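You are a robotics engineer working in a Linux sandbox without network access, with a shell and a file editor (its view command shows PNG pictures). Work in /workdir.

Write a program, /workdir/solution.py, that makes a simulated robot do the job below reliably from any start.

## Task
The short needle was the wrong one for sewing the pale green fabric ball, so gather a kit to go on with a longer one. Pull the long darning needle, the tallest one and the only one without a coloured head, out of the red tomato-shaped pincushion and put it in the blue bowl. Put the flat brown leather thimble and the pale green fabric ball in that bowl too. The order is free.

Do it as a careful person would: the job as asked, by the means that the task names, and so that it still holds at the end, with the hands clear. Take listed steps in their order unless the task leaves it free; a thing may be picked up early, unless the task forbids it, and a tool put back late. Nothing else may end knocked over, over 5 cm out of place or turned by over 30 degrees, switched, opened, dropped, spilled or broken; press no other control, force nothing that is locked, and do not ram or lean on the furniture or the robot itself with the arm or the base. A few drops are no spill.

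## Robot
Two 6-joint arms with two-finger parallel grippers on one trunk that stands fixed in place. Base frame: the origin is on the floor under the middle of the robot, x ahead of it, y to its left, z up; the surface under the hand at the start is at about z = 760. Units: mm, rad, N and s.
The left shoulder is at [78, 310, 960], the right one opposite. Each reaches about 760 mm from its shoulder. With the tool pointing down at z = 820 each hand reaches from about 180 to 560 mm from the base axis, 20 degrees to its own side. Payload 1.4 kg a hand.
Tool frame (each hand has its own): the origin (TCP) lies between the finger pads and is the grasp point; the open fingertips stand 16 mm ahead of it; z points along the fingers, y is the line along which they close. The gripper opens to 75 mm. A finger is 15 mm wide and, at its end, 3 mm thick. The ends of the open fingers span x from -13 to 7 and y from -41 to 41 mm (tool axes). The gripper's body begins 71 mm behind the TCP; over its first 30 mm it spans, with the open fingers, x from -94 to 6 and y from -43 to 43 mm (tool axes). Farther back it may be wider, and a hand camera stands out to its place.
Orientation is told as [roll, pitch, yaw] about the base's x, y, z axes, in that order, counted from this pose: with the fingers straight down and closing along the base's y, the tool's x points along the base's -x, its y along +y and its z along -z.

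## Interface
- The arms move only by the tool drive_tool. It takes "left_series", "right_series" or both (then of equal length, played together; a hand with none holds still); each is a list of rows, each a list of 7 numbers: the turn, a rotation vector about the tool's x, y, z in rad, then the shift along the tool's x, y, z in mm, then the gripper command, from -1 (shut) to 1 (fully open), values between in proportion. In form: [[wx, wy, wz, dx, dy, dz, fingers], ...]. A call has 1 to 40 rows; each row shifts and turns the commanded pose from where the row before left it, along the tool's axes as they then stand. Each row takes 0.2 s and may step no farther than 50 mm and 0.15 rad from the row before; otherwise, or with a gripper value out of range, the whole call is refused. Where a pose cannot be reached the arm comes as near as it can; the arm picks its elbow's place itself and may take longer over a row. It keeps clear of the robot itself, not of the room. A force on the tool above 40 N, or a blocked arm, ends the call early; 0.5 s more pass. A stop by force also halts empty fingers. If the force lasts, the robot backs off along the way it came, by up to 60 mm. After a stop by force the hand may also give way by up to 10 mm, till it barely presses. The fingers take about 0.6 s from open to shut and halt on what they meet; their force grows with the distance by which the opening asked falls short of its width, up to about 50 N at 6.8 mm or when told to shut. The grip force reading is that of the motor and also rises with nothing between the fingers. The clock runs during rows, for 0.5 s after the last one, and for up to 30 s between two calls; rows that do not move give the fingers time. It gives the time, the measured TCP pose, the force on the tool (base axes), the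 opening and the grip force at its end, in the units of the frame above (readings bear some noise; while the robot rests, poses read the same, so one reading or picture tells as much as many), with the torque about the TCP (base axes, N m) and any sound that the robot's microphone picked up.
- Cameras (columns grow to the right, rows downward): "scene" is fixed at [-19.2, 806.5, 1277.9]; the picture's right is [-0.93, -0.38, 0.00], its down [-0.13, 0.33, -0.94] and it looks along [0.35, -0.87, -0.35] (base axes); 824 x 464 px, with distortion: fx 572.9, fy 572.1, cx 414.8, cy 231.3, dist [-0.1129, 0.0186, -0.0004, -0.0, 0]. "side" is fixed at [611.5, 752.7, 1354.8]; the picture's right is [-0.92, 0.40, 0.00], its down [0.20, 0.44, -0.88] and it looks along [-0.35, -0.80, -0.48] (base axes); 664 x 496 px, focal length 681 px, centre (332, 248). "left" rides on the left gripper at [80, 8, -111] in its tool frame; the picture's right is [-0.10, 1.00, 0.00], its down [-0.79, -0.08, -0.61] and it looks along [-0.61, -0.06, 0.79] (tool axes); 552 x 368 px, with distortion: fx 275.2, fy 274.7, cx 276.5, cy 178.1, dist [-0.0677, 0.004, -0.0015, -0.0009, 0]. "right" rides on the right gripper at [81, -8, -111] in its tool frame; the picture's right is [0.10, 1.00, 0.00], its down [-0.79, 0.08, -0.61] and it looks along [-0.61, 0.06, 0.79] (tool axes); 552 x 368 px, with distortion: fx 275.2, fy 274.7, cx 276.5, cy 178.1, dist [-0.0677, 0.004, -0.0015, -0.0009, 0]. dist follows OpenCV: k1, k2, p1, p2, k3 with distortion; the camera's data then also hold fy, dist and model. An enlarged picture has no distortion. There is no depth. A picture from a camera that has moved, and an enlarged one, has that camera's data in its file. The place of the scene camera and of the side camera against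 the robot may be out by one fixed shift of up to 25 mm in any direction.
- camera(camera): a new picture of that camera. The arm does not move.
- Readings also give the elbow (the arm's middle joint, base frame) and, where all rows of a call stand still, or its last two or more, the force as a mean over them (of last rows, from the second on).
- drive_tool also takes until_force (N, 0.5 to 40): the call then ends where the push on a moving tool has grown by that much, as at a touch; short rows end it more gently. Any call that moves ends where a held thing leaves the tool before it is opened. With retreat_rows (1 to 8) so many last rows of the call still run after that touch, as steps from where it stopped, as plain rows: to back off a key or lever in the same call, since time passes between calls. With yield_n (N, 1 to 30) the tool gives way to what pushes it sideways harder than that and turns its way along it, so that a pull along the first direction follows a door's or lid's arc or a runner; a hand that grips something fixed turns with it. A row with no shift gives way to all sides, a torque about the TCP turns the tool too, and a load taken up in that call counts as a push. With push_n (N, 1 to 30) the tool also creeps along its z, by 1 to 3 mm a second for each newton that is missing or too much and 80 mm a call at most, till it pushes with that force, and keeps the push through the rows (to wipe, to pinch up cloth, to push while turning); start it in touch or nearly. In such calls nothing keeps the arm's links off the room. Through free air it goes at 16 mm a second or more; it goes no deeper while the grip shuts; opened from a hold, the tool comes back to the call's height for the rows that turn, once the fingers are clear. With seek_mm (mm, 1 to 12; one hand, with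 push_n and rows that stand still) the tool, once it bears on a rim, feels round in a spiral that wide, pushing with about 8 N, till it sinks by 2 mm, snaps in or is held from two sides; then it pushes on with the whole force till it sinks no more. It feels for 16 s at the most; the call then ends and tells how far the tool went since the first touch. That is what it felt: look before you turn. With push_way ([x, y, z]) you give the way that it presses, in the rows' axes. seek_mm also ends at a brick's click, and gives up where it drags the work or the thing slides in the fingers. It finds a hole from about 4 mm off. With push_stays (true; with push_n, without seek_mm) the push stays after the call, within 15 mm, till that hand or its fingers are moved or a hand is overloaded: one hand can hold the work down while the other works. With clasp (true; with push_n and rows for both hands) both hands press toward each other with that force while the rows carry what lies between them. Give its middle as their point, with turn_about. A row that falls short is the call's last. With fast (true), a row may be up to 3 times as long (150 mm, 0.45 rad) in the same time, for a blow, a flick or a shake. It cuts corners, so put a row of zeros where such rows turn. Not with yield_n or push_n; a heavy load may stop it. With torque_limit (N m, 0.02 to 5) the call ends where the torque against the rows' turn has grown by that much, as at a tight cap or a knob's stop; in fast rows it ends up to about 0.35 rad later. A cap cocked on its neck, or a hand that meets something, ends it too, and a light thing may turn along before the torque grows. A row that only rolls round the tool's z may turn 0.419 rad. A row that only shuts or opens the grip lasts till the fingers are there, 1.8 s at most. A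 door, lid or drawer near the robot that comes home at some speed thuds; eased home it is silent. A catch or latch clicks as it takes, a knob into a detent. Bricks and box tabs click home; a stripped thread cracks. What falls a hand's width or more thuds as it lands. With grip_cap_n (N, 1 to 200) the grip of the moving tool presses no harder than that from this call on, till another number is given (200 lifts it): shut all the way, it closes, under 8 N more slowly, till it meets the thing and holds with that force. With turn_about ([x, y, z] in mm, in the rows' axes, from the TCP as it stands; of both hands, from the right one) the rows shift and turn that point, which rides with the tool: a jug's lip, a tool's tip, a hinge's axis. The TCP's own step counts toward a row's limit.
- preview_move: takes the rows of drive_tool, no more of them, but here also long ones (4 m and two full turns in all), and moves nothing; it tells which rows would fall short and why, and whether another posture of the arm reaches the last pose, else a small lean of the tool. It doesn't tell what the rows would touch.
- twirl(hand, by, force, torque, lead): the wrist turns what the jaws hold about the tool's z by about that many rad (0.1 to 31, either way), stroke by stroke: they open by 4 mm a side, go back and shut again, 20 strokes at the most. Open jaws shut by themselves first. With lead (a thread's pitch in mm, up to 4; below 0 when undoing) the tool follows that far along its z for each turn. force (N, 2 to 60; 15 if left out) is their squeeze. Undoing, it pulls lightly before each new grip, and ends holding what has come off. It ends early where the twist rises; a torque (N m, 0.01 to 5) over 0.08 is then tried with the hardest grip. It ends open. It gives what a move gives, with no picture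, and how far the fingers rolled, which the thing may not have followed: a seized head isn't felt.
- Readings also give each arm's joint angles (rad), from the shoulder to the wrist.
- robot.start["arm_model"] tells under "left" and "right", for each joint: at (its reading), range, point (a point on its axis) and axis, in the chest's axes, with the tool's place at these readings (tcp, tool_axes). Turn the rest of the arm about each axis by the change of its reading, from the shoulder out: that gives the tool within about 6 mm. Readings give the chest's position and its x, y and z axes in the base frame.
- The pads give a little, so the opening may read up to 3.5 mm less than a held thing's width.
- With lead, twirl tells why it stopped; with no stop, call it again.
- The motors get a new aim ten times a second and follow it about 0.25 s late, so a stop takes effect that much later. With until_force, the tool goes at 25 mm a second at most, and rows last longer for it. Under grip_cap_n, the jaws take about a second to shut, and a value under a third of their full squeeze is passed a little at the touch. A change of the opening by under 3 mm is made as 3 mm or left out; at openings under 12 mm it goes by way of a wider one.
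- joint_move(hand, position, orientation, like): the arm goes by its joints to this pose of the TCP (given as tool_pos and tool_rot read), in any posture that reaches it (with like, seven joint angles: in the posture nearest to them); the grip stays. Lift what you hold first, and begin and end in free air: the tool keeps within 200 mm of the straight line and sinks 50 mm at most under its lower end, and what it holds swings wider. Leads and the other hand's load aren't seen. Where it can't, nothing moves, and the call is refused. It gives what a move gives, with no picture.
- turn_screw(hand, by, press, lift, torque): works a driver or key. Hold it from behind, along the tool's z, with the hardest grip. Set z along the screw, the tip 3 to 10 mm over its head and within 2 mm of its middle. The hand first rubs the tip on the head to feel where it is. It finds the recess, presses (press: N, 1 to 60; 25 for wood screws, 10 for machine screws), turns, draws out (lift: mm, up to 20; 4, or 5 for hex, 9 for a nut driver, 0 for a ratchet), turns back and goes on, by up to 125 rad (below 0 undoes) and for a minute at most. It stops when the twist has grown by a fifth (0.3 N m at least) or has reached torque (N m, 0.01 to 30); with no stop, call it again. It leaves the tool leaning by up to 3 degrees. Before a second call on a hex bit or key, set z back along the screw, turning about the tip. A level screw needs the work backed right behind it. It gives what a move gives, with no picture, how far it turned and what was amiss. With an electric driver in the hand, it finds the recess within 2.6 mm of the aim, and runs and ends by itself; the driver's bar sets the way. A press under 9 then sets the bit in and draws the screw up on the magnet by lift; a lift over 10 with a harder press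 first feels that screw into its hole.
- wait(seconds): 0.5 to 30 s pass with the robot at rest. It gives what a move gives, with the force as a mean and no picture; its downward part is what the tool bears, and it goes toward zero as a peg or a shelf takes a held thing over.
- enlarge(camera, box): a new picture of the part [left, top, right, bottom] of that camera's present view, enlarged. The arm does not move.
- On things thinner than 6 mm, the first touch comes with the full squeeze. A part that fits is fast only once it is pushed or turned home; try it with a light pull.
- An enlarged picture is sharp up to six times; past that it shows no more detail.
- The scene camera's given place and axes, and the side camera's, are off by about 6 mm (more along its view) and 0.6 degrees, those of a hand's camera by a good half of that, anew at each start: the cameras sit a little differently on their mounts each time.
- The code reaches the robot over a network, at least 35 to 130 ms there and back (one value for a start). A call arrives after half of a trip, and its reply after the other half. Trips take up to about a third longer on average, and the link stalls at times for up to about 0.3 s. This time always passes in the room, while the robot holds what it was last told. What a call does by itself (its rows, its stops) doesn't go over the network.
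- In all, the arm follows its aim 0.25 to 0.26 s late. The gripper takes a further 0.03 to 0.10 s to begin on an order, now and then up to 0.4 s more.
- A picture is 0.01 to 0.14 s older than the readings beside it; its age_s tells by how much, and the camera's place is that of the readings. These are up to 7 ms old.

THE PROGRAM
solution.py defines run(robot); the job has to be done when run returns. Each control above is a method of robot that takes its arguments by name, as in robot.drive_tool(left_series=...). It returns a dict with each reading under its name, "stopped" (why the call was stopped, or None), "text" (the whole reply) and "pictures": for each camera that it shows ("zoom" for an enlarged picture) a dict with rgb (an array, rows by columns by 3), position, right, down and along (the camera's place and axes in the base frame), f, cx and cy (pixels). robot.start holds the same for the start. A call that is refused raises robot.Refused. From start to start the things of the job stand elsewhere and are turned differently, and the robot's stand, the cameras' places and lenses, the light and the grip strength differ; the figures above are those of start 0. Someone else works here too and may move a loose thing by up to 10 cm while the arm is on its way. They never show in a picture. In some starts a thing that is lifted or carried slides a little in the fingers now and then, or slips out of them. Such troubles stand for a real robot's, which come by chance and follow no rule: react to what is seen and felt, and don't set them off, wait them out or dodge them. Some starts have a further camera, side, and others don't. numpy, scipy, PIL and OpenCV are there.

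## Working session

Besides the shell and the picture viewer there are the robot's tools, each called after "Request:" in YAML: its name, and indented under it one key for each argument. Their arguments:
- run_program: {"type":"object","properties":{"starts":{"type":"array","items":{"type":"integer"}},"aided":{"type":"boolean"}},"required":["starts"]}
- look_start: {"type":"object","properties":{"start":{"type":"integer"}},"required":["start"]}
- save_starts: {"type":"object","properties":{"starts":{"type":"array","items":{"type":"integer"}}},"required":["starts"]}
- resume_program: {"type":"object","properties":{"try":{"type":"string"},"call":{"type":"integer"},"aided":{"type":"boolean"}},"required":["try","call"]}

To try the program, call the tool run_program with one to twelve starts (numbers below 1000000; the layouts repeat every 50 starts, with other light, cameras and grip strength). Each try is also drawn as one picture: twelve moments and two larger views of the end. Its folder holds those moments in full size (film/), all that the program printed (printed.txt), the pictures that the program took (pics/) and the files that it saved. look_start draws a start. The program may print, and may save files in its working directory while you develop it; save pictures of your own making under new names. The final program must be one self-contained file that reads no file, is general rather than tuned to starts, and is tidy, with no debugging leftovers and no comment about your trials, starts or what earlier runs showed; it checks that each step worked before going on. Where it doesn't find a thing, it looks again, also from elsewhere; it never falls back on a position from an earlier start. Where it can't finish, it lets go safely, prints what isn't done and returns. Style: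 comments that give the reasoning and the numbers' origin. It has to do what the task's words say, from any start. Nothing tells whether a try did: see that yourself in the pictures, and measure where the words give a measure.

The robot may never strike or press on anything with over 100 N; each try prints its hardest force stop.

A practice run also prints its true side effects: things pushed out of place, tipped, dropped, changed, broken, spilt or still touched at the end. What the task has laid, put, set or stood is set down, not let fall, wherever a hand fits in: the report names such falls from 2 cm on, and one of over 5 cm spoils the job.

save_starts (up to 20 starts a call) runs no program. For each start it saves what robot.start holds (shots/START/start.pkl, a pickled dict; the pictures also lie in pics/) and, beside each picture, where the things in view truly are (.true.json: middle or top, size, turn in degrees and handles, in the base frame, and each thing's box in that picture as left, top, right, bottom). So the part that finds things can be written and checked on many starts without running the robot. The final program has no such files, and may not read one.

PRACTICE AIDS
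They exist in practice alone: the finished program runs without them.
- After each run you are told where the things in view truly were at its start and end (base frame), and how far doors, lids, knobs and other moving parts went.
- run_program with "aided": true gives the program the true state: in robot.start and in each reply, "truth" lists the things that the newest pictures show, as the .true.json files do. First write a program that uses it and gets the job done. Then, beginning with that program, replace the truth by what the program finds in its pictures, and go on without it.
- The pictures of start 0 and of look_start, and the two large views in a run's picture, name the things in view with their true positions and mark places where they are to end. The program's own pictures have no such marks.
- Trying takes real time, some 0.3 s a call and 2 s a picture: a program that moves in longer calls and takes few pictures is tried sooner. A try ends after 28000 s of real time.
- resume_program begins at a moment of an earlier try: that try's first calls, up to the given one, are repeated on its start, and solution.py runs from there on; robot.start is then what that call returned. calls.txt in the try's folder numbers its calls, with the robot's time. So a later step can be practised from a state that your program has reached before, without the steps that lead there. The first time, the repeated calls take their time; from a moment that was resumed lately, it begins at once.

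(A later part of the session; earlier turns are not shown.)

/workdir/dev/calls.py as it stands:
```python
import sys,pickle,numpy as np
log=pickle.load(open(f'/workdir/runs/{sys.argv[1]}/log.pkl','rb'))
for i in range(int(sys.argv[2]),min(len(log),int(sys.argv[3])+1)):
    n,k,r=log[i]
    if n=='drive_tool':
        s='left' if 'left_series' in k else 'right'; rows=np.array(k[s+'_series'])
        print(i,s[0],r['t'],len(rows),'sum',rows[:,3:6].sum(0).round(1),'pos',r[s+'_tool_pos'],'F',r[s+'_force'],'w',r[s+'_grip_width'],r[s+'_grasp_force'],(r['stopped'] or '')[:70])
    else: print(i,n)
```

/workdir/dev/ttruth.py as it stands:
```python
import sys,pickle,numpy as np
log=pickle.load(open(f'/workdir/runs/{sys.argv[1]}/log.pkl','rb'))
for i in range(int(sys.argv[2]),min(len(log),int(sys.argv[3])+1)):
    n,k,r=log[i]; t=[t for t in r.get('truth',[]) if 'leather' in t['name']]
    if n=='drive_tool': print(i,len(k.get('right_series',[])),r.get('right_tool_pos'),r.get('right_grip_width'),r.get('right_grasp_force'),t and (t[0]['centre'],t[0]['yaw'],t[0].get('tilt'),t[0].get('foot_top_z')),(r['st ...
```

```bash
cd /workdir; ls; ls runs | tail -5; ls runs/049_start45; wc -l src/*.py; cat runs/049_start45/printed.txt | head -50
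```

```text
dev
pics
runs
shots
solution.py
src
start0
045_start45
046_start45
047_start45
048_start45
049_start45
calls.txt
film
film.png
log.pkl
notes.txt
pics
printed.txt
solution.py
views.pkl
  156 src/a_head.py
  187 src/b_view.py
  285 src/c_find.py
  113 src/d_needle.py
  159 src/e_arm.py
  169 src/f_plan.py
  507 src/g_job.py
 1576 total
All three things are in the bowl.
```

```bash
cd /workdir; cut -c1-220 runs/049_start45/notes.txt | head -150
```

```text
[1] !!  (right hand out of reach, approached as far as the arm can)
[5] !!  (left hand out of reach, approached as far as the arm can)
[16] skew left True [-0.   0.1  4.2] 3.53
[16] offset [ 2.2 -0.8 -3.1]
[16] survey ball (([328.1 141.2 775.5] 1.15))
[16] survey pincushion ()
[16] survey thimble (([393.3 154.5 766. ] 0.95) ([628.7 432.  766. ] 0.29) ([ 370.8 -367.7  766. ] 0.14))
[16] survey bowl (([391.1 352.  803. ] 0.12) ([606.5 585.1 803. ] 0.12))
[26] skew right True [ 0.8 -1.2  2.8] 2.01
[26] offset [0.5 0.4 0.8]
[26] survey ball (([329.5 136.2 775.5] 1.17))
[26] survey pincushion ()
[26] survey thimble (([394.8 145.5 766. ] 0.96) ([648.7 421.7 766. ] 0.46) ([312.2 138.  766. ] 0.16))
[26] survey bowl ()
[48] sight bowl (([391.3 369.9 803. ] 0.14 0.00 True))
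[67] leans (([198.  208.6 803. ] 0.00 45 21.76) ([198.6 203.8 806.2] 6.00 43 22.89) ([198.1 201.2 808.9] 12.00 43 22.69) ([204.7 207.9 811.1] 18.00 47 28.30) ([198.3 196.5 812.7] 24.00 43 28.99) ([197.  190.4 813.7] 30.0
[67] leans (([179.7 243.  803. ] 0.00 37 6.93) ([180.1 238.2 806.2] 6.00 36 7.41) ([179.7 233.4 808.9] 12.00 37 7.42) ([179.3 231.2 811.1] 18.00 36 8.27) ([188.6 236.8 812.7] 24.00 40 10.65) ([183.7 235.5 813.7] 30.00 38
[71] leans (([219.3 200.6 803. ] 0.00 58 31.25) ([211.7 207.  806.2] 6.00 49 34.04) ([206.3 210.6 808.9] 12.00 38 32.02) ([201.1 214.5 811.1] 18.00 34 30.25) ([197.9 216.6 812.7] 24.00 33 30.30) ([196.  218.2 813.7] 30.0
[71] sight bowl (([211.7 207.  806.2] 0.41 0.00 True))
[114] sight pincushion (([224.5 437.9 782. ] 1.15 0.00 True))
[114] needle views [172.9 422.4 885. ] 45.00
[115] !!  (left hand out of reach, approached as far as the arm can)
[126] sight pincushion (([221.9 439.6 782. ] 1.14 0.00 False))
[126] skew left True [-0.5 -1.7  3. ] 1.09
[126] needle [218.2 467.3 840.5] [-0.1  0.3  0.9]
[126] scaled [218.1 466.2 840. ] -0.06
[130] shaft 0.90 [-0.5  0.5 -0.2] tilt 42.20 80.49
[132] at needle [ 0.6 -0.   0.5]
[133] squeeze 46.40
[136] in hand (0.86)
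[136] pulled [-4.6  3.2 -1.4] 47.00
[139] leans (([209.2 228.8 803. ] 0.00 45 34.35) ([206.1 226.1 806.2] 6.00 44 32.56) ([202.  223.4 808.9] 12.00 45 31.60) ([197.2 218.4 811.1] 18.00 31 30.65) ([195.1 217.1 812.7] 24.00 32 31.91) ([194.2 216.2 813.7] 30.
[139] leans (([169.  269.1 803. ] 0.00 33 11.18) ([168.5 265.8 806.2] 6.00 29 11.28) ([170.7 265.8 808.9] 12.00 31 11.17) ([167.8 259.8 811.1] 18.00 30 10.79) ([169.4 257.6 812.7] 24.00 31 11.37) ([170.2 255.3 813.7] 30.
[139] leans (([156.9 261.5 803. ] 0.00 29 10.16) ([157.2 259.6 806.2] 6.00 29 10.16) ([155.8 258.7 808.9] 12.00 27 10.50) ([156.9 258.1 811.1] 18.00 27 10.80) ([158.8 256.5 812.7] 24.00 27 11.11) ([159.5 254.2 813.7] 30.
[139] sight bowl (([209.2 228.8 803. ] 0.53 0.00 True))
[142] leans (([209.3 234.4 803. ] 0.00 49 33.56) ([204.6 229.5 806.2] 6.00 35 29.07) ([200.7 225.1 808.9] 12.00 32 28.19) ([196.4 220.1 811.1] 18.00 29 28.72) ([194.4 218.5 812.7] 24.00 29 28.91) ([193.3 217.4 813.7] 30.
[142] leans (([198.5 260.2 803. ] 0.00 34 8.62) ([197.7 259.2 806.2] 6.00 34 8.38) ([196.5 259.2 808.9] 12.00 34 8.04) ([195.5 257.5 811.1] 18.00 33 7.90) ([195.4 255.7 812.7] 24.00 33 8.31) ([211.  253.3 813.7] 30.00 48
[142] leans (([138.6 255.3 803. ] 0.00 23 10.34) ([139.8 254.7 806.2] 6.00 23 10.08) ([141.9 255.1 808.9] 12.00 23 9.94) ([144.9 254.9 811.1] 18.00 24 10.34) ([145.4 249.3 812.7] 24.00 23 9.51) ([140.2 249.3 813.7] 30.00
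[142] sight bowl (([209.3 234.4 803. ] 0.43 0.00 True))
[142] rim [-0.2 -8.8 23.3]
[142] set down needle [11.2 21.7 -7.4] axes z [-0.2  0.1 -1. ] x [-0.4 -0.9  0. ]
[146] bowl shows 132 129
[147] down needle [-36.8   8.3  33.1] middle z 820.51 0.00 46.30
[150] in hand (0.05 0.03)
[152] !!  (left hand out of reach, approached as far as the arm can)
[157] leans (([187.  240.3 803. ] 0.00 35 9.83) ([185.5 243.9 806.2] 6.00 36 10.92) ([183.4 248.1 808.9] 12.00 34 10.74) ([180.7 251.8 811.1] 18.00 33 11.04) ([178.3 253.4 812.7] 24.00 32 10.88) ([177.3 255.7 813.7] 30.0
[157] sight bowl (([248. 212. 803.] 0.50 0.00 True))
[160] sight bowl (([249.2 224.  803. ] 0.32 0.00 True))
[162] lying needle 0.89 [250.  239.2 767.5] -6.12 8
[165] sight thimble (([412. 144. 766.] 0.77 149.24 True))
[165] sight pincushion ()
[165] sight bowl ()
[165] sight ball (([334.6 132.7 775.5] 0.45 0.00 True))
[165] tilt thimble 0
[165] plan pick thimble 10 46.00 heading -28.93 tilt 0.00
[169] sight thimble (([402.6 146.6 766. ] 0.72 144.56 True))
[169] sight pincushion ()
[169] sight bowl ()
[169] sight ball ()
[173] sight thimble (([406.2 144.5 766. ] 0.47 147.29 True))
[173] centre thimble wander -0.09 roll 0.12 aside -0.18 along -4.13 44.60
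[179] step 0.50 29.13
[180] touch thimble [ 0.6 -1.6 23.4]
[180] plan pick thimble 10 46.00 heading -34.18 tilt 0.00
[185] sight thimble (([395.6 149.5 766. ] 0.94 147.73 True))
[185] sight pincushion ()
[185] sight bowl ()
[185] sight ball (([328.9 136.5 775.5] 1.01 0.00 False))
[189] sight thimble (([395.  151.2 766. ] 0.84 149.30 True))
[189] centre thimble wander 1.02 roll -1.37 aside 2.08 along 1.50 42.60
[195] step 5.60 4.63
[196] step 7.50 5.13
[197] step 0.30 12.83
[198] step 0.50 20.33
[199] touch thimble [ 3.4 -1.   5.6]
[200] grip thimble 19.20 18.20 [ 3.6 -0.6 -0.3]
[206] leans (([179.3 272.3 803. ] 0.00 23 8.65) ([177.7 274.4 806.2] 6.00 23 9.62) ([176.3 276.9 808.9] 12.00 23 10.72) ([174.6 275.1 811.1] 18.00 23 9.92) ([177.5 278.4 812.7] 24.00 24 9.56) ([175.9 278.2 813.7] 30.00 2
[206] sight bowl (([235.8 227.5 803. ] 0.65 0.00 True))
[206] rim [-0.2  0.5  1.2]
[206] set down thimble [ -3.8   2.3 -19.3] axes z [ 0. -0. -1.] x [-0.7  0.7 -0. ]
[210] bowl shows 109 98
[211] down thimble [-0.1 -0.1  1.7] middle z 775.39 19.20 17.60
[217] sight bowl (([238.7 227.8 803. ] 0.67 0.00 True))
[219] in bowl thimble 1044.19
[222] sight ball (([330.7 140.1 775.5] 1.08 0.00 True))
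[222] sight pincushion ()
[222] sight thimble ()
[222] sight bowl ()
[222] tilt ball 20
[222] plan pick ball 10 54.00 heading -30.61 tilt 20.00
[226] sight ball (([330.1 141.9 775.5] 1.00 0.00 True))
[226] sight pincushion ()
[226] sight thimble ()
[226] sight bowl ()
[230] sight ball (([328.  141.8 775.5] 0.74 0.00 True))
[230] centre ball wander -1.11 roll 1.43 aside -2.00 along 1.69 44.30
[233] step 7.50 5.08
[234] step 8.10 4.98
[235] step 0.90 12.08
[236] step 1.00 19.08
[237] touch ball [-1.1 -0.9  1.3]
[238] grip ball 25.50 13.20 [-0.6  0.1 -0.4]
[244] leans (([155.  217.1 803. ] 0.00 23 9.38) ([155.1 219.2 806.2] 6.00 23 9.15) ([155.5 221.3 808.9] 12.00 23 8.61) ([154.8 226.2 811.1] 18.00 23 8.09) ([156.9 225.2 812.7] 24.00 23 8.43) ([160.3 221.9 813.7] 30.00 23
[244] leans (([197.6 240.1 803. ] 0.00 34 11.48) ([191.6 242.4 806.2] 6.00 30 9.97) ([188.5 247.  808.9] 12.00 30 11.32) ([207.6 245.8 811.1] 18.00 29 13.99) ([206.8 246.7 812.7] 24.00 31 16.61) ([207.3 246.7 813.7] 30.0
[244] sight bowl (([235.1 227.5 803. ] 0.49 0.00 True) ([207.3 246.7 813.7] 0.16 0.00 False))
[244] rim [-1.2  1.6  2.3]
[244] set down ball [ 8.3 -8.1 -9.3] axes z [ 0.  -0.2 -1. ] x [-0.7  0.7 -0.2]
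[248] bowl shows 132 102
[249] down ball [ 0.9 -1.   3.6] middle z 795.02 23.80 16.10
[254] sight bowl (([237.6 224.9 803. ] 0.48 0.00 True))
[256] in bowl ball 1092.62
```

```bash
cd /workdir; python3 dev/ttruth.py 049_start45 135 160 2>&1 | cut -c1-250; python3 dev/calls.py 049_start45 136 156 | cut -c1-260
```

```text
137 0 [269.0, -398.7, 991.2] 74.9 0.0 ([392.0, 153.0, 766.0], 149.0, 0, [760.0, 773.0]) 
140 0 [269.0, -398.7, 991.3] 74.9 0.0 ([392.0, 153.0, 766.0], 149.0, 0, [760.0, 773.0]) 
143 0 [269.1, -398.7, 991.3] 74.9 0.2 ([392.0, 153.0, 766.0], 149.0, 0, [760.0, 773.0]) 
144 0 [269.1, -398.8, 991.3] 74.9 0.1 ([392.0, 153.0, 766.0], 149.0, 0, [760.0, 773.0]) 
147 0 [269.2, -398.8, 991.4] 74.9 0.2 ([392.0, 153.0, 766.0], 149.0, 0, [760.0, 773.0]) 
148 0 [269.1, -398.8, 991.4] 74.9 0.0 ([392.0, 153.0, 766.0], 149.0, 0, [760.0, 773.0]) 
151 0 [269.1, -398.9, 991.4] 74.9 0.1 ([392.0, 153.0, 766.0], 149.0, 0, [760.0, 773.0]) 
152 0 [269.3, -399.0, 991.6] 74.9 0.0 ([392.0, 153.0, 766.0], 149.0, 0, [760.0, 773.0]) 
153 0 [269.3, -399.0, 991.6] 74.9 0.0 ([392.0, 153.0, 766.0], 149.0, 0, [760.0, 773.0]) 
154 0 [269.3, -399.1, 991.6] 74.9 0.0 ([392.0, 153.0, 766.0], 149.0, 0, [760.0, 773.0]) 
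155 0 [269.3, -399.1, 991.6] 74.9 0.1 ([392.0, 153.0, 766.0], 149.0, 0, [760.0, 773.0]) 
158 0 [269.3, -399.2, 991.6] 74.9 0.2 ([392.0, 153.0, 766.0], 149.0, 0, [760.0, 773.0]) 
136 enlarge
137 l 209.4 18 sum [224.6 -92.9 -67.6] pos [219.4, 232.2, 871.6] F [-1.3, 0.0, -0.6] w 0.0 45.8 
138 wait
139 camera
140 l 213.3 4 sum [-17.5  11.   13. ] pos [217.7, 250.2, 861.3] F [-3.5, 0.2, 0.3] w 0.0 46.0 
141 wait
142 camera
143 l 218.0 10 sum [-13.2 -13.6  64.6] pos [195.9, 259.8, 814.0] F [-2.5, -4.6, 13.5] w 0.0 45.9 
144 l 220.2 8 sum [-16.5 -27.4  22.4] pos [193.9, 264.5, 805.0] F [-1.3, -3.0, 24.3] w 0.0 45.8 
145 wait
146 camera
147 l 224.6 12 sum [-13.1 -32.6  23.1] pos [183.9, 273.2, 805.4] F [-3.4, 0.3, 35.0] w 0.0 46.3 
148 l 226.2 4 sum [0. 0. 0.] pos [178.7, 277.0, 809.3] F [-3.0, 0.7, 35.2] w 11.5 0.0 
149 wait
150 enlarge
151 l 232.7 14 sum [ 29.9  75.5 -94.1] pos [221.0, 267.5, 843.8] F [2.5, 0.0, -0.9] w 14.0 0.0 
152 l 236.3 27 sum [ 18.1  -4.  -18.7] pos [210.1, 263.3, 855.6] F [4.8, -0.5, 0.9] w 74.5 0.1 
153 l 238.5 8 sum [-139.   -42.5   -7. ] pos [348.7, 227.9, 856.9] F [-6.5, 1.5, -0.2] w 74.5 0.1 
154 l 242.0 14 sum [ -1.5   1.2 -29.9] pos [351.1, 226.8, 884.0] F [2.6, -0.5, -1.7] w 74.5 0.1 
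155 l 244.2 8 sum [ 112.7 -106.4    3.9] pos [204.2, 253.2, 866.1] F [2.4, 0.5, -0.1] w 74.5 0.1 
156 wait
```

```bash
cd /workdir; cat src/g_job.py
```

```text
# ------------------------------------------------------------------------------ the job

# Places to look from, for the left hand (the right one mirrors them): x, y, z, heading, tilt.
# The survey's three face the quilt alike and lie well apart, as the calibration needs.
SURVEY = (300, 170, 1000, -10, 10), (380, 150, 970, -10, 25), (350, 40, 980, -20, 20)
NEARER_QUILT = (440, 130, 960, -10, 35), (420, 10, 970, -25, 35)
SEARCH = ((260, 30, 950, -35, 0), (240, 190, 950, -10, 0), (220, 420, 950, 40, 0), (320, 320, 950, 0, 10),
          (430, 240, 930, 0, 25), (430, 60, 930, -25, 30))
PARK = 270, 400, 990, 0, 0
CLEARLY = 0.3           # a finder's score for a thing seen from close by; look-alikes stay below
ATTEMPTS = 6

Load = namedtuple("Load", "arm name outline")       # a held thing; the outline is in the tool frame


def best_sightings(name, views):
    """Different places where the views show a thing, the best agreed first."""
    seen = [list(FINDERS[name](view)) for view in views]

    def agreement(sighting):
        return sighting.score * (1 + sighting.whole) + sum(
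            max((s.score for s in others if apart(s.place, sighting.place) < 20), default=0) for others in seen)

    return distinct(sum(seen, []), agreement)


def needle_shows(arm, outline, asides=(0,)):
    """Whether the needle stands out from the fingertips, at one of these distances from their middle."""
    needle = arm.p + outline @ arm.R.T
    root, point = needle[np.abs(outline[:, 0] - TIP_X - 3).argmin()], needle[-1]
    view = arm.look_closely((root + point) / 2, 45)
    roots = root + np.outer(asides, arm.R[:, 1])
    shaft = 0.7 * (point - root)
    clearness = [find_shaft(view, start, start + shaft, arm.R[:, 1], play=3)[0] for start in roots]
    note("in hand", clearness)
    return max(clearness) > 0.5


class Job:
    def __init__(self, robot):
        self.arms = [Arm(robot, side) for side in ("left", "right")]
        self.things = {}            # the latest sighting of each thing, by name
        self.load = None
        self.misses = 0             # grips in a row that came up empty
        self.nudged = False         # the bowl is slid aside once at most
        self.needle_drawn = False   # set once the needle has been seen in the fingers
        # One camera hardly tells how far off the needle is, so each miss is followed by
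        # a try deeper or shallower; the pads take an error of about 10 either way.
        self.needle_depths = cycle((0, 9, -9))

    # -------------------------------------------------------------------------- getting about

    def check(self, stopped):
        """To be called on the result of each move: is the load still there, and did the move end well?"""
        if self.load:
            arm, name, outline = self.load
            # The fingers read shut on the needle. But a move stops where a load leaves, so look then.
            held = (not stopped or needle_shows(arm, outline)) if name == "needle" else arm.width > EMPTY
            if not held:
                self.load = None
                self.things[name] = Sighting(at_height(arm.p, TABLE + BULK[name][1]))
                raise Trouble(f"the {name} is not in the fingers")
        if stopped:
            raise Trouble(stopped)

    def go(self, arm, place, axes, speed=120.0):
        """Go straight to a pose; if that way leads through the robot or out of reach, by way of mid-reach."""
        stopped = arm.move(place, axes, speed)
        if stopped == FELL_SHORT:
            roomy = at_height(arm.pivots[0] + 300 * compass(arm.facing(arm.p)), max(arm.p[2], TRAVEL))
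            stopped = arm.move(roomy) or arm.move(roomy + 30 * UP, axes) or arm.move(place, axes, speed)
        self.check(stopped)

    def travel(self, arm, place, axes):
        """Move above the things, first straight up if the hand is down among them."""
        if arm.p[2] < TRAVEL - 15:
            self.check(arm.move(at_height(arm.p, TRAVEL)))
        if not self.load:
            arm.opening = FULL_OPENING
        self.go(arm, place, axes)

    def visit(self, arm, x, y, z, heading, tilt):
        self.travel(arm, np.array([x, y * arm.outward, z]), attitude(heading * arm.outward, tilt))

    def park(self, arm):
        if not arm.parked:
            self.visit(arm, *PARK)
            arm.parked = True

    def take_turn(self, arm):
        """Make way for this arm, and calibrate it if it has not worked yet."""
        for other in self.arms:
            if other is not arm:
                self.park(other)
        if not arm.calibrated:
            self.calibrate(arm)

    def look_from(self, arm, outlooks):
        views = []
        for outlook in outlooks:
            self.visit(arm, *outlook)
            views.append(arm.look())
        return views

    def calibrate(self, arm):
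        """Measure the errors of the camera's mount and of the readings, and note what is in view."""
        views = self.look_from(arm, SURVEY)
        offset = find_camera_offset(views)
        if offset is not None:
            arm.camera_place = arm.camera_place + offset
            for view in views:
                view.eye = view.eye + view.tool @ offset
        if not arm.recalibrate(views, doubt_degrees=4, doubt_height=8):
            views = views[1:] + self.look_from(arm, NEARER_QUILT)
            arm.recalibrate(views, doubt_degrees=4, doubt_height=8)
        note("offset", offset)
        arm.calibrated = True
        for name in FINDERS:
            found = best_sightings(name, views)
            note("survey", name, [(s.place, s.score) for s in found[:3]])
            if found and found[0].score > 0.5 and name not in self.things:
                self.things[name] = found[0]

    def handiest(self, *places):
        """The loaded arm, or else the one with the shorter way to the farthest of these places."""
        if self.load:
            return self.load.arm
        return min(self.arms, key=lambda arm: max(apart(place, arm.pivots[0]) for place in places))

    # -------------------------------------------------------------------------- finding

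    def sight(self, view, name, near, trust=0):
        """Note a thing if the view shows it clearly near a place, or faintly within `trust` of it."""
        found = [s for s in best_sightings(name, [view]) if apart(s.place, near) < 140]
        note("sight", name, [(s.place, s.score, s.heading, s.whole) for s in found[:3]])
        for seen in found:
            if seen.score > (CLEARLY / 2 if apart(seen.place, near) < trust else CLEARLY):
                self.things[name] = seen
                return seen
        return None

    def size_up(self, view, name, near):
        """Sight a thing, and the neighbours of one that is to be picked up.

        The room between them is known well only from one picture of both.
        """
        found = self.sight(view, name, near)
        if found and name in HOLD:
            for other in FINDERS.keys() - {name}:
                self.sight(view, other, found.place)
        return found

    def inspect(self, arm, name, place):
        """Look at a place from close above, and again if the thing lies off to one side."""
        for _ in range(3):
            pose = plan_look(arm, place, self.others(name))
            if pose is None:
                return None
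            self.take_turn(arm)
            self.travel(arm, *pose)
            thing = self.size_up(arm.look(), name, place)
            if thing is None or (thing.whole and apart(thing.place, place) < 35):
                break
            place = thing.place
        return thing

    def leads(self, name):
        """Places worth a close look: where the thing was last, then what wider searches show."""
        if name in self.things:
            yield self.things[name].place
        # A load stays well inside the table's edge, where the survey's places are.
        rounds = [(SURVEY, self.load.arm)] if self.load else product((SURVEY, SEARCH), self.arms[::-1])
        for outlooks, arm in rounds:
            self.take_turn(arm)
            yield from (s.place for s in best_sightings(name, self.look_from(arm, outlooks))[:2])

    def locate(self, name):
        """Find a thing; returns the arm that is to deal with it, now above it."""
        for place in self.leads(name):
            arm = self.handiest(place, self.things["bowl"].place if "bowl" in self.things else place)
            if self.inspect(arm, name, place):
                return arm
        raise Missing(f"the {name} is nowhere to be seen")

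    def others(self, *names):
        return {name: thing for name, thing in self.things.items() if name not in names}

    def in_bowl(self, arm, name):
        """Look into the bowl for a thing."""
        if not self.inspect(arm, "bowl", self.things["bowl"].place):
            arm = self.locate("bowl")
        bowl = self.things["bowl"]
        if name == "needle":
            floor = at_height(bowl.place, TABLE + BOWL_SECTION[1][0] + 1)
            found = find_lying_needle(arm.look_closely(floor, 75), floor, 40)
        else:
            found = find_in_bowl(arm.look(), bowl, name)
        if found:
            self.things[name] = found
        return found is not None

    # -------------------------------------------------------------------------- taking

    def make_room(self, arm, name):
        """Slide the bowl away from a thing that has fallen too close to it; returns whether it did."""
        bowl, thing = self.things["bowl"].place, self.things[name].place
        if self.nudged or apart(bowl, thing) > BOWL_RADIUS + ELBOW_ROOM:
            return False
        plan = plan_nudge(arm, bowl, thing, self.others("bowl"))
        if plan is None:
            return False
        place, axes, shift = plan
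        self.travel(arm, at_height(place, TRAVEL), axes)
        arm.grip(0.0)
        self.check(arm.move(place + 10 * UP, speed=50) or arm.creep(place, 2.0))
        self.nudged = True
        self.check(arm.drive(shift, speed=25) or arm.creep(place + shift, 3.0))
        note("nudged", place, shift, arm.p)
        self.check(arm.move(place + shift / 2 + 10 * UP, speed=30))
        return True

    def aim_at(self, arm, name, tilt):
        """Bring the hand over a thing, turned to take it; returns the opening and pose for that."""
        for _ in range(4):
            thing = self.things[name]
            plan = plan_pick(arm, name, thing, self.others(name), tilt)
            if plan is None:
                raise Trouble(f"the hand cannot get at the {name}")
            opening, place, axes = plan
            # Tilted by over 25 degrees, the hand stays back a little to keep the thing in the picture.
            back = 110 * max(np.hypot(*axes[:2, 2]) - 0.4, 0) * compass(bearing(-axes[:, 0]))
            self.travel(arm, at_height(place - back, TRAVEL), axes)
            self.check(arm.move(place - back + CARRY * UP, speed=60))
            # Seen with the hand already turned, most of the readings' error drops out of the aim.
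            seen = self.size_up(arm.look(), name, thing.place)
            if seen is None:
                raise Trouble(f"the {name} is no longer where it was")
            if seen.whole and apart(seen.place, thing.place) < 15 and askew(seen.heading, thing.heading) < 15:
                return opening, place + seen.place - thing.place, axes
        raise Trouble(f"the pictures disagree on where the {name} lies")

    def centre_on(self, arm, name, place, axes):
        """Sink to just above the thing and correct the sideways aim; returns the place to go down to.

        If the thing seems to wander sideways as the hand sinks, the hand has a roll that its
        readings don't show. Left alone, that would put one finger on the thing.
        """
        far, high = self.things[name], arm.p[2]
        self.check(arm.move(place + 28 * UP, speed=50))
        near = self.sight(arm.look(), name, far.place)
        if near is None:        # the fingers may hide it
            return place
        if apart(near.place, far.place) > 20:
            raise Trouble(f"the {name} is no longer where it was")
        across = axes[:, 1]
        wander = (near.place - far.place) @ across
        roll = np.clip(wander / (arm.p[2] - high), -0.14, 0.14)
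        arm.skew = turn(roll * np.cross(UP, across)) @ arm.skew
        aside = (wander - roll * (arm.p[2] - near.place[2])) * across
        note("centre", name, "wander", wander, "roll", np.degrees(roll), "aside", aside @ across, "along", (near.place - far.place) @ axes[:, 0], high - arm.p[2])
        self.things[name] = far._replace(place=far.place + aside)
        self.check(arm.move(place + aside + 28 * UP, axes, speed=30))
        return place + aside

    def grasp(self, arm, name):
        """Close the fingers on a thing, their tips standing on the table; returns where the TCP is for that."""
        # Plumb fingers get deepest beside a low thing, but their flare needs room. After
        # a miss they lean further, in case it came down on something that isn't known.
        tilt = (0 if self.things[name].in_the_open else UPRIGHT) + 12 * (self.misses % 3)
        note("tilt", name, tilt)
        lift = arm.lift
        for _ in range(3):
            opening, place, axes = self.aim_at(arm, name, tilt)
            arm.grip(opening)
            place = self.centre_on(arm, name, place, axes)
            self.check(arm.creep(place + HEIGHT_DOUBT * UP, 2.0) or arm.touch_down(place[2] - HEIGHT_DOUBT))
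            note("touch", name, arm.p - place)
            # The table gives a truer height than the pictures. A wrong height has also put the
            # aim out, by three quarters as much, so after a large correction aim again.
            error = np.clip(place[2] - arm.p[2], -HEIGHT_DOUBT, HEIGHT_DOUBT)
            arm.lift += error
            if abs(error) < 7:
                arm.grip(0.0)
                break
        note("grip", name, arm.width, arm.squeeze, arm.p - place)
        if not EMPTY < arm.width < opening - 10:
            arm.lift = lift         # what the hand stood on may not have been the table
            self.misses += 1
            arm.grip(opening)
            raise Trouble(f"the fingers did not close on the {name}")
        self.misses = 0
        return place

    def pick_up(self, arm, name):
        """Take a thing off the table, and see that it has come along."""
        place = self.grasp(arm, name)
        thing, bowl = self.things.pop(name), self.things["bowl"].place
        outline = outline_of(name, thing)
        self.load = Load(arm, name, (outline - place) @ arm.R)
        under_rim = BOWL_RADIUS + 5 - apart(outline, bowl).min()
        if under_rim > 0:       # out sideways first, or it would lift the bowl
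            self.check(arm.drive(under_rim * compass(bearing(thing.place - bowl)) + 12 * UP, speed=30))
        self.check(arm.move(arm.p + CARRY * UP, speed=50))
        if any(s.score > CLEARLY and apart(s.place, thing.place) < 20 for s in FINDERS[name](arm.look())):
            self.lower(place)
            self.release(place)
            raise Trouble(f"the fingers had taken something other than the {name}")

    def measure_needle(self, arm):
        """The standing needle's top and direction, from enlarged pictures taken 50 mm apart."""
        cushion = self.things["pincushion"].place
        pose = plan_needle_views(arm, cushion)
        if pose is None:
            raise Trouble("the pincushion is out of reach")
        (place, axes), views = pose, []
        note("needle views", place, bearing(-axes[:, 0]) - arm.facing(cushion))
        for aside in (0, 50, 100):
            self.travel(arm, place - aside * axes[:, 1], axes)
            views.append(arm.look_closely(cushion + 30 * UP, 70))
        seen = self.sight(views[-1], "pincushion", cushion)
        if seen is None or apart(seen.place, cushion) > 25:
            raise Trouble("the pincushion is no longer where it was")
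        levelled = arm.recalibrate(views, doubt_degrees=2, doubt_height=6)
        needle = find_standing_needle(views, cushion)
        if needle is None:
            raise Trouble("the pictures show no needle in the pincushion")
        top, up = needle
        note("needle", top, up)
        # All distances are as wrong as the steps between the pictures, by up to 8 %.
        # The needle's height over the cloth is the better yardstick, unless it has been moved.
        scale = (NEEDLE_TOP - CLOTH) / (top[2] - CLOTH)
        if levelled and abs(scale - 1) < 0.12:
            top = views[1].eye + scale * (top - views[1].eye)
            arm.lift += NEEDLE_TOP - top[2]
            top = at_height(top, NEEDLE_TOP)
        note("scaled", top, arm.lift)
        return top, up

    def pull_needle(self, arm):
        """Take the needle by its top and draw it out along its own line."""
        top, up = self.measure_needle(arm)
        pose = plan_needle_grip(arm, top, up, self.others("pincushion"))
        if pose is None:
            raise Trouble("the needle is out of reach")
        place, axes = pose
        self.travel(arm, place + 55 * up, axes)
        arm.opening = NEEDLE_OPENING
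        self.check(arm.move(place + 28 * up, speed=30))
        # One more look, now from the side and with the hand turned as it will grip.
        view = arm.look_closely(top - 5 * up, 45)
        clearness, end = find_shaft(view, top - 28 * up, top - 4 * up, view.axes[:, 0], play=10)
        note("shaft", clearness, (end - top) @ axes, "tilt", np.degrees(np.arccos(-axes[2, 2])), bearing(axes[:, 2]))
        if clearness < 0.5 or np.linalg.norm(end - top) > 14:
            raise Trouble("the needle is no longer where it was")
        end = end + next(self.needle_depths) * unit(end - view.eye)
        place = place + end - top
        self.check(arm.drive(place + 8 * up - arm.p, speed=30) or arm.creep(place, 1.2))
        note("at needle", (arm.p - place) @ axes)
        arm.grip(0.0, FULL_SQUEEZE)
        note("squeeze", arm.squeeze)
        outline = (end - np.linspace(0, NEEDLE_LENGTH, 7)[:, None] * up - arm.p) @ arm.R * [1, 0, 1]
        stopped = arm.drive((PULL + 10) * up, speed=25)         # 10 go into turning the friction round
        if stopped or not needle_shows(arm, outline):
            arm.grip(NEEDLE_OPENING)
            raise Trouble(stopped or "the needle did not come with the fingers")
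        self.load, self.needle_drawn = Load(arm, "needle", outline), True
        note("pulled", (arm.p - place - PULL * up) @ axes, arm.squeeze)

    def take(self, name):
        if name != "needle":
            arm = self.locate(name)
            self.pick_up(self.locate(name) if self.make_room(arm, name) else arm, name)
        elif self.needle_drawn:
            raise Missing("the needle has fallen, and is too thin to be pinched off the table")
        else:
            self.pull_needle(self.locate("pincushion"))

    # -------------------------------------------------------------------------- putting

    def bring_over(self, middle):
        """Carry the load to just above the rim's height over a place; returns the pose to go down to."""
        arm, name, outline = self.load
        pose = plan_set_down(arm, outline, middle, self.things)
        if pose is None:
            return None
        place, axes = pose
        lowest = (np.vstack([outline, hand_points(arm.width)]) @ axes[2]).min()
        bowl = self.things["bowl"]
        at_rim = ring(bowl.place, BOWL_RADIUS, bowl.lean)[:, 2].max() - lowest
        hover, passing = at_height(place, at_rim + OVER_RIM[name]), at_rim + CARRY - BOWL_DEPTH
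        if arm.p[2] > hover[2] + 45:        # from over the pincushion: clear its pins first
            self.go(arm, at_height(hover, arm.p[2]), axes, speed=80)
        elif arm.p[2] < passing - 20:
            self.check(arm.move(at_height(arm.p, passing), speed=50))
        self.go(arm, hover, axes, speed=80)
        return place

    def lower(self, place):
        """Go down to where the load is about to land."""
        arm = self.load.arm
        self.check(arm.move(place + 24 * UP, speed=40) or arm.drive(place + 12 * UP - arm.p, speed=30))

    def release(self, place):
        """Set the load down without pressing, which would tip the bowl; open a little and draw back."""
        arm, name, outline = self.load
        self.check(arm.drive(place + UP - arm.p, speed=20))
        note("down", name, arm.p - place, "middle z", (arm.p + arm.R @ outline.mean(axis=0))[2], arm.width, arm.squeeze)
        self.load = None
        self.things[name] = Sighting(at_height(arm.p + arm.R @ outline.mean(axis=0), TABLE + BULK[name][1]))
        arm.grip(arm.width + LET_GO)
        # The needle sinks into the soft pads and may stay in one; a light pinch frees it.
        for _ in range(3):
            if name != "needle" or not needle_shows(arm, outline, (-LET_GO / 2, LET_GO / 2)):
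                break
            arm.grip(0.0, force=5)
            arm.grip(LET_GO)
        self.check(arm.move(place + CARRY * UP, speed=50))

    def lay_aside(self):
        """Lay the load on free table, as near the middle as may be, where both hands reach."""
        spots = np.array([(x, y, TABLE) for y in sorted(range(-240, 241, 30), key=abs) for x in (420, 380)])
        for spot in spots[relief(self.things, spots, 60) == TABLE]:
            place = self.bring_over(spot)
            if place is not None:
                self.lower(place)
                return self.release(place)
        raise Trouble("there is no free place within reach")

    def put_in_bowl(self):
        """Carry the load to the bowl, following that if it has been moved, and set it down in it."""
        arm = self.load.arm
        for _ in range(4):
            bowl = self.things["bowl"]
            place = self.bring_over(bowl.place)
            if place is None:
                self.lay_aside()
                raise Trouble(f"the {arm.side} hand does not reach the bowl")
            view = arm.look()
            seen = self.sight(view, "bowl", bowl.place, trust=12)       # the rim may be seen very flat
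            if seen is None:
                self.locate("bowl")
            elif apart(seen.place, bowl.place) < 20:
                # The rim's size tells the hand's height over it better than the readings do.
                rim = range_bowl(view, seen)
                note("rim", seen.place - rim)
                arm.lift += seen.place[2] - rim[2]
                self.things["bowl"] = seen = seen._replace(place=at_height(rim, seen.place[2]))
                place = place + seen.place - bowl.place
                note("set down", self.load.name, place - seen.place, "axes z", arm.R[:, 2], "x", arm.R[:, 0])
                self.lower(place)
                if bowl_shows(arm.look(), seen):
                    return self.release(place)
                self.check(arm.move(place + CARRY * UP, speed=50))
        raise Trouble("the bowl does not stay in its place")

    # -------------------------------------------------------------------------- the whole

    def try_to_bring(self, name):
        """Go on with one thing from wherever it is now, till it is seen in the bowl."""
        if not self.load:
            if "bowl" not in self.things:
                self.locate("bowl")
            bowl = self.things["bowl"].place
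            near = name in self.things and apart(self.things[name].place, bowl) < 2 * BOWL_RADIUS
            if near and self.in_bowl(self.handiest(bowl), name):
                return
            self.take(name)
        arm = self.load.arm
        self.put_in_bowl()
        if not self.in_bowl(arm, name):
            raise Trouble("it does not show in the bowl")

    def bring(self, name):
        """Get one thing into the bowl, starting over after each mishap; returns whether it is there."""
        searches = 0
        for attempt in range(ATTEMPTS):
            try:
                self.try_to_bring(name)
                return True
            except Trouble as trouble:
                print(f"{name}, attempt {attempt + 1}: {trouble}")
                note("TROUBLE", name, trouble)
                searches += isinstance(trouble, Missing)
                if searches == 2:
                    break
        for _ in range(3):
            if self.load:
                with reported(f"laying down the {self.load.name}"):
                    self.lay_aside()
        return False


def run(robot):
    job = Job(robot)
    with reported("first look"):
        job.take_turn(job.arms[0])
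    # The needle goes first, to lie flat on the bowl's floor. One thing may be in
    # the way of another, so whatever is still missing gets a second round.
    missing = ["needle", "thimble", "ball"]
    for _ in range(2):
        missing = [name for name in missing if not job.bring(name)]
    for arm in job.arms:
        with reported(f"clearing the {arm.side} hand"):
            job.park(arm)
    print(f"Not in the bowl: {', '.join(missing)}." if missing else "All three things are in the bowl.")
```

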